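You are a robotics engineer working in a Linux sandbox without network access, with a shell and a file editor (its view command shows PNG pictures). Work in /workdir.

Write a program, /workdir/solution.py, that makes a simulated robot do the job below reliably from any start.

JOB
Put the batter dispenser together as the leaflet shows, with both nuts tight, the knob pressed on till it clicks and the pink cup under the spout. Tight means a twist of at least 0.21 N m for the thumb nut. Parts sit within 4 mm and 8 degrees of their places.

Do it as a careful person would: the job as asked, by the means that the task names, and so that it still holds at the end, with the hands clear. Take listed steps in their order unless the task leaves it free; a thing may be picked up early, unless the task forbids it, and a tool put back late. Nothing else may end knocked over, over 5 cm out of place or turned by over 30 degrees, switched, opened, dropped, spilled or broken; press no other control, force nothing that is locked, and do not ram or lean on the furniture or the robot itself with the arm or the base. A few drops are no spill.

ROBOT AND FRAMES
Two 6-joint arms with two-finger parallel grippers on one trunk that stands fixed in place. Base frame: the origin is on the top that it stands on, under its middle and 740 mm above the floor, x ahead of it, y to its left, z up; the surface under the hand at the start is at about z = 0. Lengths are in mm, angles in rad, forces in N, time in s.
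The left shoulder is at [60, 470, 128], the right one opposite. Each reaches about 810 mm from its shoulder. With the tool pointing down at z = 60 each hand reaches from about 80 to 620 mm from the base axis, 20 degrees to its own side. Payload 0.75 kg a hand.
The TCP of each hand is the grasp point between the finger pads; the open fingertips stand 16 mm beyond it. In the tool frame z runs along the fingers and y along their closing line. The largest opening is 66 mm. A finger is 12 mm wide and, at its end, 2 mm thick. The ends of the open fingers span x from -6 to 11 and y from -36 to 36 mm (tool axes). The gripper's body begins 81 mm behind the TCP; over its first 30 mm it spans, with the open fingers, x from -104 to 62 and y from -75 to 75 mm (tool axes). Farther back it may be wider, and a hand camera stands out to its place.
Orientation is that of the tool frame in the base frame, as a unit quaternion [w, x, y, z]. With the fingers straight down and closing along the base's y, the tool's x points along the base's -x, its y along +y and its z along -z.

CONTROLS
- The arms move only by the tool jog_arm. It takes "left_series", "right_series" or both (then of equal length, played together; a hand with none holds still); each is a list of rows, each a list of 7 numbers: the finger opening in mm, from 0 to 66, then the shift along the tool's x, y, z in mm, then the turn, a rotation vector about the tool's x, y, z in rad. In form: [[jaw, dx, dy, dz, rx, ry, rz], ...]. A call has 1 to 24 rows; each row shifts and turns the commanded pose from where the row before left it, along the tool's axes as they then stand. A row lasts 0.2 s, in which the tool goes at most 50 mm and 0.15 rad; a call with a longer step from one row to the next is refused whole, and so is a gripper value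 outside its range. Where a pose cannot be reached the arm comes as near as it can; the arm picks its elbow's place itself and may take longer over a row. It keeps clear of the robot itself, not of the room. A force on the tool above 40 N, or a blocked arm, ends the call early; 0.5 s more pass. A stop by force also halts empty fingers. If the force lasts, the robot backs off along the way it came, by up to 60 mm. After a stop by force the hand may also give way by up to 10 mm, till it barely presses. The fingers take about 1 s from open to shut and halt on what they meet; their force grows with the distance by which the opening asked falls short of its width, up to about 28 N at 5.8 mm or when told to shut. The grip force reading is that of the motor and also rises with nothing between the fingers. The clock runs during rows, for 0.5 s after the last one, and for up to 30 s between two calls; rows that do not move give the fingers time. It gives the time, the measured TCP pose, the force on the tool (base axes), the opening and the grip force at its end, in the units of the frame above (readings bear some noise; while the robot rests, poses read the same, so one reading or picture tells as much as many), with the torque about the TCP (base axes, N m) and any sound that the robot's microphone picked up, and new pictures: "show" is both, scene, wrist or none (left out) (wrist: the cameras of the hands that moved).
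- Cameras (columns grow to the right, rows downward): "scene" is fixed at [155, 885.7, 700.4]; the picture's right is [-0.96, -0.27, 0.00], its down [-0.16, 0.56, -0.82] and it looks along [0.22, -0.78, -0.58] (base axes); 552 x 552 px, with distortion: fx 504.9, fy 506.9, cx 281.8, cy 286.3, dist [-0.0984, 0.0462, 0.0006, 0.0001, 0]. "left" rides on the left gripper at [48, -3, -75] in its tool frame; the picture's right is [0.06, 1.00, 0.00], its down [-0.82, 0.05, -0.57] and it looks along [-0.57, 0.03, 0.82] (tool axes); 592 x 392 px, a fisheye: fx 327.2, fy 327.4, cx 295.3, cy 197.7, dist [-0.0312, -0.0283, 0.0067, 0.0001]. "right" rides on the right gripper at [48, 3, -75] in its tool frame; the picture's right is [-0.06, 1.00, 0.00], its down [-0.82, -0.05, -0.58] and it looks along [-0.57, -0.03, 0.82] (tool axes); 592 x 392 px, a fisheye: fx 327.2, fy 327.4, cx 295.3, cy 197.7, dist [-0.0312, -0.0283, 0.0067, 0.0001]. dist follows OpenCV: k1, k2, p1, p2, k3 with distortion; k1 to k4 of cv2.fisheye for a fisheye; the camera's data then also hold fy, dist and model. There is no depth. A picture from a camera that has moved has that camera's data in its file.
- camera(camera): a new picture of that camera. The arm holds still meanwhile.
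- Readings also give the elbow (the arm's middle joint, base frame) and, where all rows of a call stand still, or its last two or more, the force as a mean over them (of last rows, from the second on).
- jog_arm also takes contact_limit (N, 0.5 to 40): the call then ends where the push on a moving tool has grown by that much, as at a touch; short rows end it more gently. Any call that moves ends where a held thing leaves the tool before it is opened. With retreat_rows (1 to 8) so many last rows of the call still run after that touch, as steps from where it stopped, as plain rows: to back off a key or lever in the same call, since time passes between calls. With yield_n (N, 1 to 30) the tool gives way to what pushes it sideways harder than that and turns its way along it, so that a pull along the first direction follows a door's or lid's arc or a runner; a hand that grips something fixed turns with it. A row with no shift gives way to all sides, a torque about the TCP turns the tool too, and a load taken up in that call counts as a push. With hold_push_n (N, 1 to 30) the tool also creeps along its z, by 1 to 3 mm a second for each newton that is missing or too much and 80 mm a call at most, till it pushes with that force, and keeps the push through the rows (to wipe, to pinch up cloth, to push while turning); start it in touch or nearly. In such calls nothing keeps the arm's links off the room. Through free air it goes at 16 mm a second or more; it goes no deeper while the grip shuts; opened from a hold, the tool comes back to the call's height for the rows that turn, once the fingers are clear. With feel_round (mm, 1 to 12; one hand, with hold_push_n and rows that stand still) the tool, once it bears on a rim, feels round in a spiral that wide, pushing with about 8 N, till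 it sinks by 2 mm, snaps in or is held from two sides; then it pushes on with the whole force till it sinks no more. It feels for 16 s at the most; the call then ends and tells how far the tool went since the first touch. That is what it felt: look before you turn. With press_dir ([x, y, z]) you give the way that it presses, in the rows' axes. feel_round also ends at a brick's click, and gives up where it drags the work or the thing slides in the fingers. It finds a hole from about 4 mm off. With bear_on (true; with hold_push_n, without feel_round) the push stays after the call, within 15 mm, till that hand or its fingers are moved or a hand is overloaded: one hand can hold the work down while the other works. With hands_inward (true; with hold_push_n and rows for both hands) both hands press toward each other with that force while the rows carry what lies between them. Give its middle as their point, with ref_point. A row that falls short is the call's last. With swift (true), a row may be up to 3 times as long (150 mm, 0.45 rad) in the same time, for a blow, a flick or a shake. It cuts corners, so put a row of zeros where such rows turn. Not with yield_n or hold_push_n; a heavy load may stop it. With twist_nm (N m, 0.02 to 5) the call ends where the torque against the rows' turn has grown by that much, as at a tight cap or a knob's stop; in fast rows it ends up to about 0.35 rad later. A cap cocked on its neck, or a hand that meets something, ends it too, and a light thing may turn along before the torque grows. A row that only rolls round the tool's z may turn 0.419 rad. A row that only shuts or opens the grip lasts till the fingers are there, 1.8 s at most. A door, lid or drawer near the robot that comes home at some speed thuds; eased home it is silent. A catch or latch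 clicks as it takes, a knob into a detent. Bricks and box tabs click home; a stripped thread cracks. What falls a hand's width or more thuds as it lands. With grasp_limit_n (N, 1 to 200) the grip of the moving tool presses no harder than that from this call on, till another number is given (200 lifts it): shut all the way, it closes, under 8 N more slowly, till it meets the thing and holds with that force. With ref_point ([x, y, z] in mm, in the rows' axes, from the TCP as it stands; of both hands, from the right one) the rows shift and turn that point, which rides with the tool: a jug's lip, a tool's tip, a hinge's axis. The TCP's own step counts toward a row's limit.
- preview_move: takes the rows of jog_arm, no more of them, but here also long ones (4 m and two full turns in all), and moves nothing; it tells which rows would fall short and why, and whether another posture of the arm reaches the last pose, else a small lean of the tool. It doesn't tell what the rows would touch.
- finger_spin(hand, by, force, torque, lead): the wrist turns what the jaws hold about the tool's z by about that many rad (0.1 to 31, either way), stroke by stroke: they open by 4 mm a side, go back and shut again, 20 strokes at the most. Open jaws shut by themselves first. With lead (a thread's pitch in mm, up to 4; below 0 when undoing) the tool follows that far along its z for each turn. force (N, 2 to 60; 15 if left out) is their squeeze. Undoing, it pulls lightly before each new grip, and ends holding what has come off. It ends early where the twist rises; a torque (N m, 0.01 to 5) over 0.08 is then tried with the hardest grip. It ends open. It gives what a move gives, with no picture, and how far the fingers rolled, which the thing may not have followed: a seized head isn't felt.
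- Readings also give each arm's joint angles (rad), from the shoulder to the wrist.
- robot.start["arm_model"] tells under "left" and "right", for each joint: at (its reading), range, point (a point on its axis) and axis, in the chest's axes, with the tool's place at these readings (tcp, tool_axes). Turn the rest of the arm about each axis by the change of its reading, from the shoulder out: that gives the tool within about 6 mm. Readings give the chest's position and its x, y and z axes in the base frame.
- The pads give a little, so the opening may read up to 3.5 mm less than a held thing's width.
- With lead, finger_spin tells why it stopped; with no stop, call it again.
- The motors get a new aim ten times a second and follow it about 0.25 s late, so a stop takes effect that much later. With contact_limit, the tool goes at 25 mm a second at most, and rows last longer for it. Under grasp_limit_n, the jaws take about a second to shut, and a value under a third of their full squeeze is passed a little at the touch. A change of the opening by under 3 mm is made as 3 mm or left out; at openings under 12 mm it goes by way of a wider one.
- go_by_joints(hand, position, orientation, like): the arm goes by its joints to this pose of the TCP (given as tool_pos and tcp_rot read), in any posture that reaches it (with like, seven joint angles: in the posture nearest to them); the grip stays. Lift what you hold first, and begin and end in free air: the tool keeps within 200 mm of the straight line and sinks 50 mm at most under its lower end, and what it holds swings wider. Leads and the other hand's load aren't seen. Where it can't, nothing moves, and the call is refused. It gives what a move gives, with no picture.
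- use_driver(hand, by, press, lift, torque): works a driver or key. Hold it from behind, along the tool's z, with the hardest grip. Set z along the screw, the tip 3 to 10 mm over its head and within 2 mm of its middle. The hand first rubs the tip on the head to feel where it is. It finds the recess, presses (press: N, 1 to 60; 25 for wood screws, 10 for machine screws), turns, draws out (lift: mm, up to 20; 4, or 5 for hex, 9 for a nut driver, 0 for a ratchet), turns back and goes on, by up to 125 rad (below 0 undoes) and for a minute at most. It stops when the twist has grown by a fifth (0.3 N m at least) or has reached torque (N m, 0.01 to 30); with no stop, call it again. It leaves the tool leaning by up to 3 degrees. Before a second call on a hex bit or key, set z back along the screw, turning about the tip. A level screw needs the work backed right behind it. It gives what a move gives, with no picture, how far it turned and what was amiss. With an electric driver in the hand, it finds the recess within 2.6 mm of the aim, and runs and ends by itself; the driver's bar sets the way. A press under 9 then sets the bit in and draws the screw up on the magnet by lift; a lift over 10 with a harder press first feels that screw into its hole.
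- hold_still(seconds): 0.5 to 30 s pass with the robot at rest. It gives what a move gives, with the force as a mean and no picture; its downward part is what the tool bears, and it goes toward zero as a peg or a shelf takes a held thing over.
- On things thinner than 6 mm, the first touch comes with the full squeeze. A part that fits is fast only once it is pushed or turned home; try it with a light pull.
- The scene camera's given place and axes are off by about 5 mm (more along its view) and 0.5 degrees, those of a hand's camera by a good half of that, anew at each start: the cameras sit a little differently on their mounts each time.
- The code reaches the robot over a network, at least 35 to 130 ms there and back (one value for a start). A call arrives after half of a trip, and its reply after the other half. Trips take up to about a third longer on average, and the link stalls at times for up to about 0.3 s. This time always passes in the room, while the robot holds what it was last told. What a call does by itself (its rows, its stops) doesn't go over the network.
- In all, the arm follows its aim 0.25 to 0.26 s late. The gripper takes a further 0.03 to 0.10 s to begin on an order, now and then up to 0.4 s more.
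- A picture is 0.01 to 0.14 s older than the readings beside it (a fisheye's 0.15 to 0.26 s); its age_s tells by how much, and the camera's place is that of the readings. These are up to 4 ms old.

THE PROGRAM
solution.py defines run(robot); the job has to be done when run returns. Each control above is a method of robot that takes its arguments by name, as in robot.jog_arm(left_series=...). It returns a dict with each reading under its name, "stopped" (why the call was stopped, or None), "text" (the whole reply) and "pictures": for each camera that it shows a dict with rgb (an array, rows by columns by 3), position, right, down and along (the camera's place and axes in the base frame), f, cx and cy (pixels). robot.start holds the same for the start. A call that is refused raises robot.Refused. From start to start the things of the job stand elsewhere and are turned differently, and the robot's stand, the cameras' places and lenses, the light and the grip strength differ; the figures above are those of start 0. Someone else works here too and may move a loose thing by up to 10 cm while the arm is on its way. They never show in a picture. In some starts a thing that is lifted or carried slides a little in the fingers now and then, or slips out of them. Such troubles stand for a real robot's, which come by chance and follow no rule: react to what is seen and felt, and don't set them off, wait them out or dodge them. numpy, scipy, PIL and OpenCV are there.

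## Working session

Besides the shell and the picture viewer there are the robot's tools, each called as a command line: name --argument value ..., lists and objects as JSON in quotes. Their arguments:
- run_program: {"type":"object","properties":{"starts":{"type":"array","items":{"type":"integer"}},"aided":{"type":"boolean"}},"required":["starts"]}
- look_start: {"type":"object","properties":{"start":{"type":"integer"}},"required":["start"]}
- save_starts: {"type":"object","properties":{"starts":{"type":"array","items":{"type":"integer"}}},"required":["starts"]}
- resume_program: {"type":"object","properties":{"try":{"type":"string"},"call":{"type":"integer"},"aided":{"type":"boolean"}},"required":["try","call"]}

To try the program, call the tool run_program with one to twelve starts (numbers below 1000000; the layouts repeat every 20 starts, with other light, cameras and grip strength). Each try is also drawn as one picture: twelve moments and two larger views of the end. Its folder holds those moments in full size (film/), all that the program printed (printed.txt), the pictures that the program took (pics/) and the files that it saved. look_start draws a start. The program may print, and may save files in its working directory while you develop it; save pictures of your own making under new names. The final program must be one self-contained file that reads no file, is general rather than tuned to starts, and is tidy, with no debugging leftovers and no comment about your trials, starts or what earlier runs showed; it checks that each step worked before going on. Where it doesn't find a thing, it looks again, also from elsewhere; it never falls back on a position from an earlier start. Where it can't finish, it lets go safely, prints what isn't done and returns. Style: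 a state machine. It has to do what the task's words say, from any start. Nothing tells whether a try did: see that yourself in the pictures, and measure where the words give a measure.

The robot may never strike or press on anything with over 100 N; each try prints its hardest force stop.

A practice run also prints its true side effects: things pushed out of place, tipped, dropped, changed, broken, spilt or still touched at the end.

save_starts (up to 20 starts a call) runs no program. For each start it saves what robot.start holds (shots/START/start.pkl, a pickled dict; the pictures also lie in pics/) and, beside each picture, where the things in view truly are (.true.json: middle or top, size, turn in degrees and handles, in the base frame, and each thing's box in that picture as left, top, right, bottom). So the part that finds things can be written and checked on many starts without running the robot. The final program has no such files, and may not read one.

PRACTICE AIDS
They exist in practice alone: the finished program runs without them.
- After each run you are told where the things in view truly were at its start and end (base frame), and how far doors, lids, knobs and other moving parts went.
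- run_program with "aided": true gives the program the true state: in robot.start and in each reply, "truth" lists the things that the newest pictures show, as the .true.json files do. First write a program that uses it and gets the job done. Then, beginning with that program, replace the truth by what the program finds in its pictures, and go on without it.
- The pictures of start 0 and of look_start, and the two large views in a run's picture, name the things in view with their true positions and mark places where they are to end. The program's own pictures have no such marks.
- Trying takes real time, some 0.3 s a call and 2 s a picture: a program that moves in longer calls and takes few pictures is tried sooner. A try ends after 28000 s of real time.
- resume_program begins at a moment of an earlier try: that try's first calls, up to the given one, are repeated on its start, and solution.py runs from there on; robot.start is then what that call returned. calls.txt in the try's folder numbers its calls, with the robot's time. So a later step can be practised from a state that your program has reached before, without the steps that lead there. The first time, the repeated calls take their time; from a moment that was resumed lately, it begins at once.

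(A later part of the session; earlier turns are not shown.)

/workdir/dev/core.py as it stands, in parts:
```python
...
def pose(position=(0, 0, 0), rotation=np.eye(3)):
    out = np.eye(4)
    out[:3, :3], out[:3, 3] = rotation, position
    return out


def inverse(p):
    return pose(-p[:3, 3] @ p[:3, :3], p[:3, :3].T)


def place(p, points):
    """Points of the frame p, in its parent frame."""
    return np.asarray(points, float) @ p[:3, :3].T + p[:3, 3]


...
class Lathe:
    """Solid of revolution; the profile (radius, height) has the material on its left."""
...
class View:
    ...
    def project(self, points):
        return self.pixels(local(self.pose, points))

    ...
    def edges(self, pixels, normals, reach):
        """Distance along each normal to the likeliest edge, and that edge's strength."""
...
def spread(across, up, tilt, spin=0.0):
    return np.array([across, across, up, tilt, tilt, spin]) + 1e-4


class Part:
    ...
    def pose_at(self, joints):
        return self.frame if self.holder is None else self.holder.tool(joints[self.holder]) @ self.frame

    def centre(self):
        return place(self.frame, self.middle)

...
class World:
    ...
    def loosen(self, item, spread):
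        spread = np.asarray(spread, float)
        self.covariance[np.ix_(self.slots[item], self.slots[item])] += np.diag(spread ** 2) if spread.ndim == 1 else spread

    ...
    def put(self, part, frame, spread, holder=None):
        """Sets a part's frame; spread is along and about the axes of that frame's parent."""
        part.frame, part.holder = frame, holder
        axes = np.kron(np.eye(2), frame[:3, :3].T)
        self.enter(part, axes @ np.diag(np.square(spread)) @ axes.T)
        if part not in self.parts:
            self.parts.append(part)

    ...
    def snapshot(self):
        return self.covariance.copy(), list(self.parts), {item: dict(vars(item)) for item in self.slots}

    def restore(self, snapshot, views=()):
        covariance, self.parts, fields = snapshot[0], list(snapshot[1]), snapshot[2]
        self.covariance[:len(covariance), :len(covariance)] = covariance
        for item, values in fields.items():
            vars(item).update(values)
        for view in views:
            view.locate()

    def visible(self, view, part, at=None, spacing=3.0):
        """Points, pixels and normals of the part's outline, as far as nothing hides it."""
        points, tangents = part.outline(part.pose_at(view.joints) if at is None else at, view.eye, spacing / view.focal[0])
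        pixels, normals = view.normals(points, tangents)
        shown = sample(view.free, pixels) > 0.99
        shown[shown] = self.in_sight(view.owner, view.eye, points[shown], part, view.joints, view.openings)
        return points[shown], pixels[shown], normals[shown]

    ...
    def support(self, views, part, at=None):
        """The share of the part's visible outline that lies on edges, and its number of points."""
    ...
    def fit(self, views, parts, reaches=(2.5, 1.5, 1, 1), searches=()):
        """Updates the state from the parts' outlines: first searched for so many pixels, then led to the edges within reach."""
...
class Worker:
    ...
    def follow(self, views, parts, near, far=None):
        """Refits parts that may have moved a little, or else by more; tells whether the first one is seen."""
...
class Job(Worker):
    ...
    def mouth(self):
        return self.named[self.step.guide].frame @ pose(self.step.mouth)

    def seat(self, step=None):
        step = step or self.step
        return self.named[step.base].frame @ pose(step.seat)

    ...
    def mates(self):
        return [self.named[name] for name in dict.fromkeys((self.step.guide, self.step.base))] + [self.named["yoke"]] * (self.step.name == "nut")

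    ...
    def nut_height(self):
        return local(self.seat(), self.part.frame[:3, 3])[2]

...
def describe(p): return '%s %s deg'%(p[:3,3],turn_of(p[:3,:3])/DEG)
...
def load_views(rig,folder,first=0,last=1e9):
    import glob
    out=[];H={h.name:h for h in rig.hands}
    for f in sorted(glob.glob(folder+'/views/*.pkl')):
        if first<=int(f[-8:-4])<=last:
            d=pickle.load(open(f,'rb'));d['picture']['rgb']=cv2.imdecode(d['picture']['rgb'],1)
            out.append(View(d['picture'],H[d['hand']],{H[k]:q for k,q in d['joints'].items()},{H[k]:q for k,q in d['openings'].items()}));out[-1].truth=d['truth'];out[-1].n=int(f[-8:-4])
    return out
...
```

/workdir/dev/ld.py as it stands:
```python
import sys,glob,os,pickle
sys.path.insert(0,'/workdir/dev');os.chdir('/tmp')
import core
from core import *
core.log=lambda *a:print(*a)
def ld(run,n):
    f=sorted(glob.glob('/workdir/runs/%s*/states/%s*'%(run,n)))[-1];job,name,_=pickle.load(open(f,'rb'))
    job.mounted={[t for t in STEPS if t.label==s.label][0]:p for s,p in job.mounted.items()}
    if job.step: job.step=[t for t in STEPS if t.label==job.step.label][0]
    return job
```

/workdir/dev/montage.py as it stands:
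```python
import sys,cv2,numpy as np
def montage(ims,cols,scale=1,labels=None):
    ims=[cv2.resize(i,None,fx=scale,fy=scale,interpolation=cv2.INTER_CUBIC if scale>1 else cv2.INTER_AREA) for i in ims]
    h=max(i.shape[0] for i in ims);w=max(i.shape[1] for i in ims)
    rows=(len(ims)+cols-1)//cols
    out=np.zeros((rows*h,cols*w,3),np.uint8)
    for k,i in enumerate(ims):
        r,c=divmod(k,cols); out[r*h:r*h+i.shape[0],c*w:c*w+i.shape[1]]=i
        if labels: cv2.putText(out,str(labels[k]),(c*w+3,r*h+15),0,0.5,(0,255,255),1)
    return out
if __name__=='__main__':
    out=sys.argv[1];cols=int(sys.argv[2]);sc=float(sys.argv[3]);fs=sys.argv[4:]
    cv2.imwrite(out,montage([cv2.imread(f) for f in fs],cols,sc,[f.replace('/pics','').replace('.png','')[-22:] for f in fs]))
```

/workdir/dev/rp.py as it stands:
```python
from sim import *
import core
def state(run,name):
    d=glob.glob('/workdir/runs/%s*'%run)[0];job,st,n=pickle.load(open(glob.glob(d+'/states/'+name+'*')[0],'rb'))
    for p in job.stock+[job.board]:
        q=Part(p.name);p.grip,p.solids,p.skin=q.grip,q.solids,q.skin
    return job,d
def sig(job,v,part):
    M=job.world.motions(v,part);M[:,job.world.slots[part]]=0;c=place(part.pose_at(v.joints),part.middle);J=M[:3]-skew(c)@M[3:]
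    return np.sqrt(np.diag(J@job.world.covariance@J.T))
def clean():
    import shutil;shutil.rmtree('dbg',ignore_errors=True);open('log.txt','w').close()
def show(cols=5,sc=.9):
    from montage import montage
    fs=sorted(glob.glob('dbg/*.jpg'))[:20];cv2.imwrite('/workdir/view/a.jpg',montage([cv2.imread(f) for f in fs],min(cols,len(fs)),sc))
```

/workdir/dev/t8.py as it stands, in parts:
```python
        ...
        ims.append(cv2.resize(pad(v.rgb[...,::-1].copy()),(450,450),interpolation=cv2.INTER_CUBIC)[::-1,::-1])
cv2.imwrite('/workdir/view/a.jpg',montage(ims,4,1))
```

```bash
cd /workdir
cat > /tmp/a.py <<'EOF'
exec(open('/workdir/dev/ld.py').read())
j=ld('023','0155');rig=j.rig;h=j.plan.hand;part=j.part
def big(v,parts,c,s=5,half=55):
    im=cv2.resize((255*(v.rgb[...,::-1]/255.)**0.55).astype(np.uint8),None,fx=s,fy=s,interpolation=cv2.INTER_CUBIC)
    for q in parts:
        P,uv,n=j.world.visible(v,q)
        if len(P):
            r,g=v.edges(uv,n,1);ok=(abs(r)<0.9)&(g>3)
            for u,o in zip((uv+.5)*s-.5,ok): cv2.circle(im,tuple(int(x) for x in np.round(u*16)),20,(0,255,0) if o else (0,0,255),-1,cv2.LINE_AA,4)
    x,y=(v.project(c)*s).astype(int);H=half*s;pad=cv2.copyMakeBorder(im,H,H,H,H,0)
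    return pad[y:y+2*H,x:x+2*H][::-1,::-1]
ims=[]
for a,b in ((156,160),(165,168),(175,177),(203,204)):
    V=load_views(rig,'/workdir/runs/023_start34',a,b)
    j.follow(V,[part]+j.mates(),spread(1,1,0.03,0.01),spread(4,4,.15,.05))
    at=part.pose_at(V[0].joints);print(a,describe(inverse(j.mouth())@at@inverse(j.plan.spin)),[v.eye for v in V])
    if a in(175,203): ims.append(np.hstack([big(v,[part]+j.mates(),place(at,4*Z),*((3,90) if v.owner is h else (6,45))) for v in V]))
cv2.imwrite('/workdir/view/a.jpg',np.vstack(ims))
EOF
python3 /tmp/a.py
```

```text
   follow nut 5 0.77 163 [78. 75. 90. 73. 96. 83.]
156 [-0.7 -1.9 18.5] [-1.3  0.4  0.3] deg [array([250.6, 115.2, 302. ]), array([ 142.8, -140.6,  322.6])]
   follow nut 5 0.76 160 [77. 74. 98. 77. 98. 87.]
165 [-0.6  0.8  7.3] [ 0.3  0.2 -0.1] deg [array([251.2, 115.6, 291.7]), array([ 142.7, -139. ,  323.5])]
   follow nut 5 0.76 159 [80. 61. 97. 75. 97. 88.]
175 [-1.   0.4  0.3] [-0.1 -0.7 -0.1] deg [array([251. , 114.9, 284.5]), array([ 142.7, -137.9,  323.2])]
   follow nut 5 0.69 160 [69. 70. 95. 74. 98. 88.]
   follow nut 24 0.7 158 [69. 73. 95. 73. 97. 86.]
203 [ 1.2  0.9 -5.5] [-0.7 -0.4  0.1] deg [array([249.1, 117.9, 278.5]), array([ 142.6, -137.4,  323.2])]
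```

View /workdir/view/a.jpg

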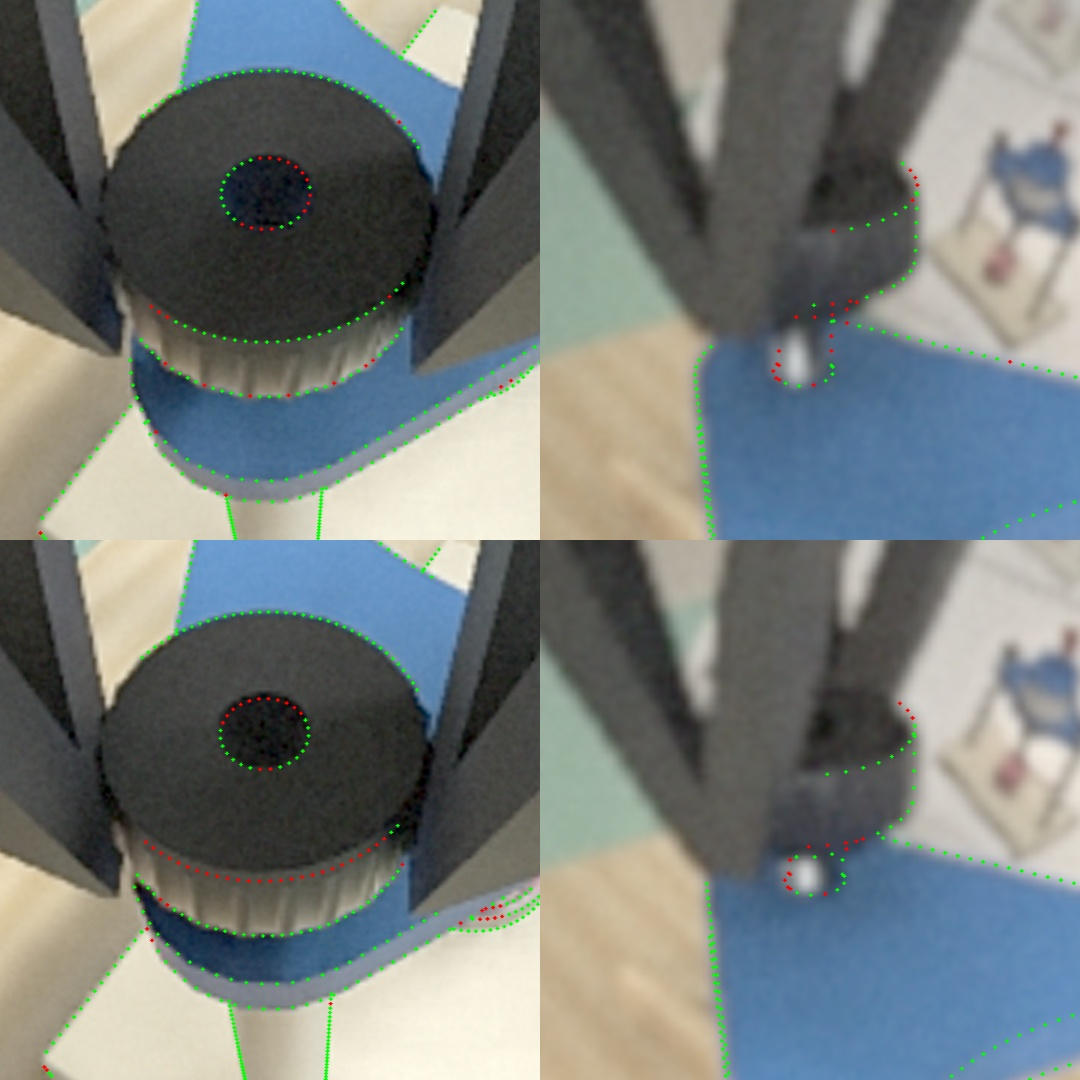

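```bash
cd /workdir; cat >> dev/ld.py <<'EOF'
def big(j,v,parts,c,s=5,H=270):
    im=cv2.resize((255*(v.rgb[...,::-1]/255.)**0.55).astype(np.uint8),None,fx=s,fy=s,interpolation=cv2.INTER_CUBIC)
    for q in parts:
        P,uv,n=j.world.visible(v,q)
        if len(P):
            r,g=v.edges(uv,n,1);ok=(abs(r)<0.9)&(g>3)
            for u,o in zip((uv+.5)*s-.5,ok): cv2.circle(im,tuple(int(x) for x in np.round(u*16)),20,(0,255,0) if o else (0,0,255),-1,cv2.LINE_AA,4)
    x,y=(np.clip(v.project(c),0,[591,391])*s).astype(int);pad=cv2.copyMakeBorder(im,H,H,H,H,0)
    return pad[y:y+2*H,x:x+2*H][::-1,::-1]
EOF
cat > /tmp/a.py <<'EOF'
exec(open('/workdir/dev/ld.py').read())
core.log=lambda *a:None
ims=[]
for n in ('0192','0210','0242'):
    j=ld('019',n+'_stroke');rig=j.rig;h=j.plan.hand;part=j.part
    V=load_views(rig,'/workdir/runs/019_start34',int(n)-9,int(n))
    j.world.fit(V,j.mates())
    z=V[0].truth;print([(t['centre'],t['foot_top_z']) for t in z if 'nut' in t['name'] and t['centre'][2]>100],j.nut_height()+180,len(V))
    ims.append(big(j,V[-1],[part],part.centre(),4))
    for k in range(2):
        j.world.loosen(part,spread(1,1,0.05));j.world.fit(V,[part]+j.mates(),(3,2,1.5,1,1),(5,))
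        print(describe(inverse(j.seat())@part.frame),j.world.support(V,part))
    ims.append(big(j,V[-1],[part],part.centre(),4))
cv2.imwrite('/workdir/view/a.jpg',np.vstack([np.hstack(ims[0::2]),np.hstack(ims[1::2])]))
EOF
python3 /tmp/a.py
```

```text
[([281.0, 73.0, 196.0], [187.0, 204.0])] 186.73677968935564 2
[0.6 0.7 6.6] [ 1.4 -0.1  0. ] deg (np.float64(0.5923076923076923), 390)
[0.7 0.9 6.6] [ 2.2 -0.9  0. ] deg (np.float64(0.6169665809768637), 389)
[([284.0, 74.0, 194.0], [185.0, 202.0])] 185.03722321832055 2
[0.4 1.1 4.7] [1.5 0.1 0. ] deg (np.float64(0.6010230179028133), 391)
[0.5 1.3 4.6] [ 2.3 -0.   0. ] deg (np.float64(0.6118251928020566), 389)
[([290.0, 75.0, 190.0], [182.0, 199.0])] 181.7694141551038 2
[0.3 0.7 1.4] [ 1.  -0.4  0. ] deg (np.float64(0.6046511627906976), 387)
[0.6 0.8 1.2] [ 1.6 -1.6 -0. ] deg (np.float64(0.6181818181818182), 385)
```

View /workdir/view/a.jpg

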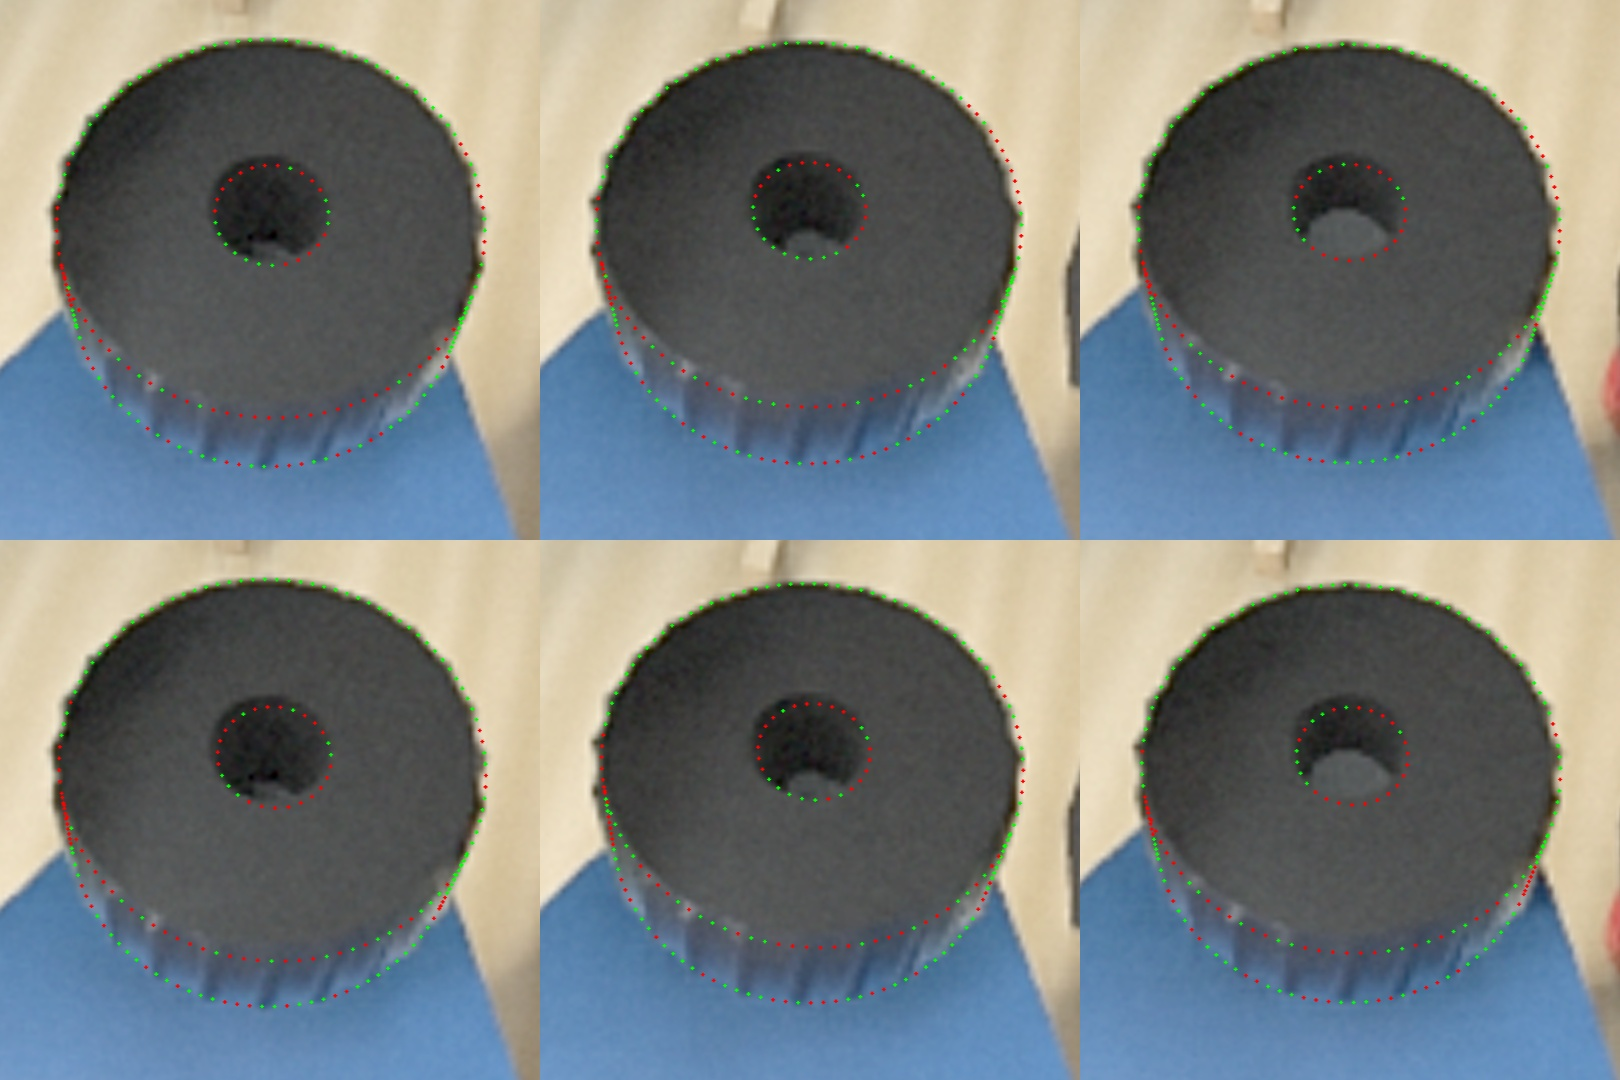

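```bash
cd /workdir; cat dev/t7.py; cat > /tmp/a.py <<'EOF'
exec(open('/workdir/dev/ld.py').read())
core.log=lambda *a:None
from scipy.optimize import minimize
sets=[]
for n in ('0192','0201','0210','0222','0232','0242'):
    j=ld('019',n+'_stroke');rig=j.rig;h=j.plan.hand;part=j.part
    V=load_views(rig,'/workdir/runs/019_start34',int(n)-9,int(n))
    j.world.fit(V,j.mates());j.world.put(part,j.seat()@pose(j.nut_height()*Z),spread(.3,.5,.0))
    sets.append((j,V,part,spread(.4,.4,0)))
for run,n,a in (('019','0274_choose',268),('019','0308_choose',304),('016','0137_choose',132)):
    j=ld(run,n);V=load_views(j.rig,glob.glob('/workdir/runs/%s*'%run)[0],a,int(n[:4]));sets.append((j,V,j.part,spread(1,1,0)))
def mk(p): return [Lathe([(4.1,0),(p[0],0),(p[0],p[1]),(p[2],p[1]),(p[3],17),(p[4],17),(4.1,0)])]
def score(p):
    out=[]
    for j,V,part,sp in sets:
        sv=j.world.snapshot();part.solids=mk(p);f=part.frame
        j.world.put(part,pose(f[:3,3]),sp);j.world.fit(V,[part],(2.5,1.5,1,1))
        m=[]
        for v in V:
            _,px,nn=j.world.visible(v,part);r,g=v.edges(px,nn,1.5);m+=list(np.exp(-.5*(r/.7)**2)*g/(g+5))
        out.append(np.mean(m));j.world.restore(sv,V)
    return np.array(out)
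p=np.array([7.9,6,15.5,15.5,4.1]);best=score(p).mean();print(p,best)
np.set_printoptions(precision=2)
for st in (.4,.2,.1):
    for i in (3,2,1,4,0,3):
        for s in (-1,1):
            while True:
                q=p.copy();q[i]+=s*st;c=score(q).mean()
                if c>best: best,p=c,q
                else: break
    print(st,p,best,score(p))
EOF
OMP_NUM_THREADS=1 python3 /tmp/a.py
```

```text
from rp import *
from montage import montage
def data(run):
    job,d=state(run,'*next_step');idx=pickle.load(open(d+'/index.pkl','rb'));V=load_views(job.rig,d)
    S=[v for v in V if v.n<min(a for a,b in idx.values())]
    return job,S,{job.stock[k]:[v for v in V if a<=v.n<=b] for k,(a,b) in idx.items()}
if __name__=='__main__':
    job,S,C=data(sys.argv[1]);clean()
    for p,V in C.items():
        job.world.loosen(p,spread(1,1,.02,.02))
        job.world.fit(V,[p],(2.5,1.5,1,1),(12,5))
        print(p.name,[round(job.world.support([v],p)[0],2) for v in V],p.centre(),lean(p.frame)/DEG)
        if p.name in sys.argv[2:]: debug_views(job,V,[p])
    show(4,1)
[ 7.9  6.  15.5 15.5  4.1] 0.496822993300668
0.4 [ 8.7  6.4 15.5 15.5  3.7] 0.5150735993296587 [0.47 0.48 0.46 0.49 0.49 0.49 0.6  0.6  0.55]
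0.2 [ 8.7  6.4 15.5 15.5  3.7] 0.5150735993296587 [0.47 0.48 0.46 0.49 0.49 0.49 0.6  0.6  0.55]
0.1 [ 8.6  6.4 15.5 15.6  3.7] 0.5158735386758858 [0.5  0.49 0.45 0.5  0.49 0.5  0.59 0.58 0.54]
```

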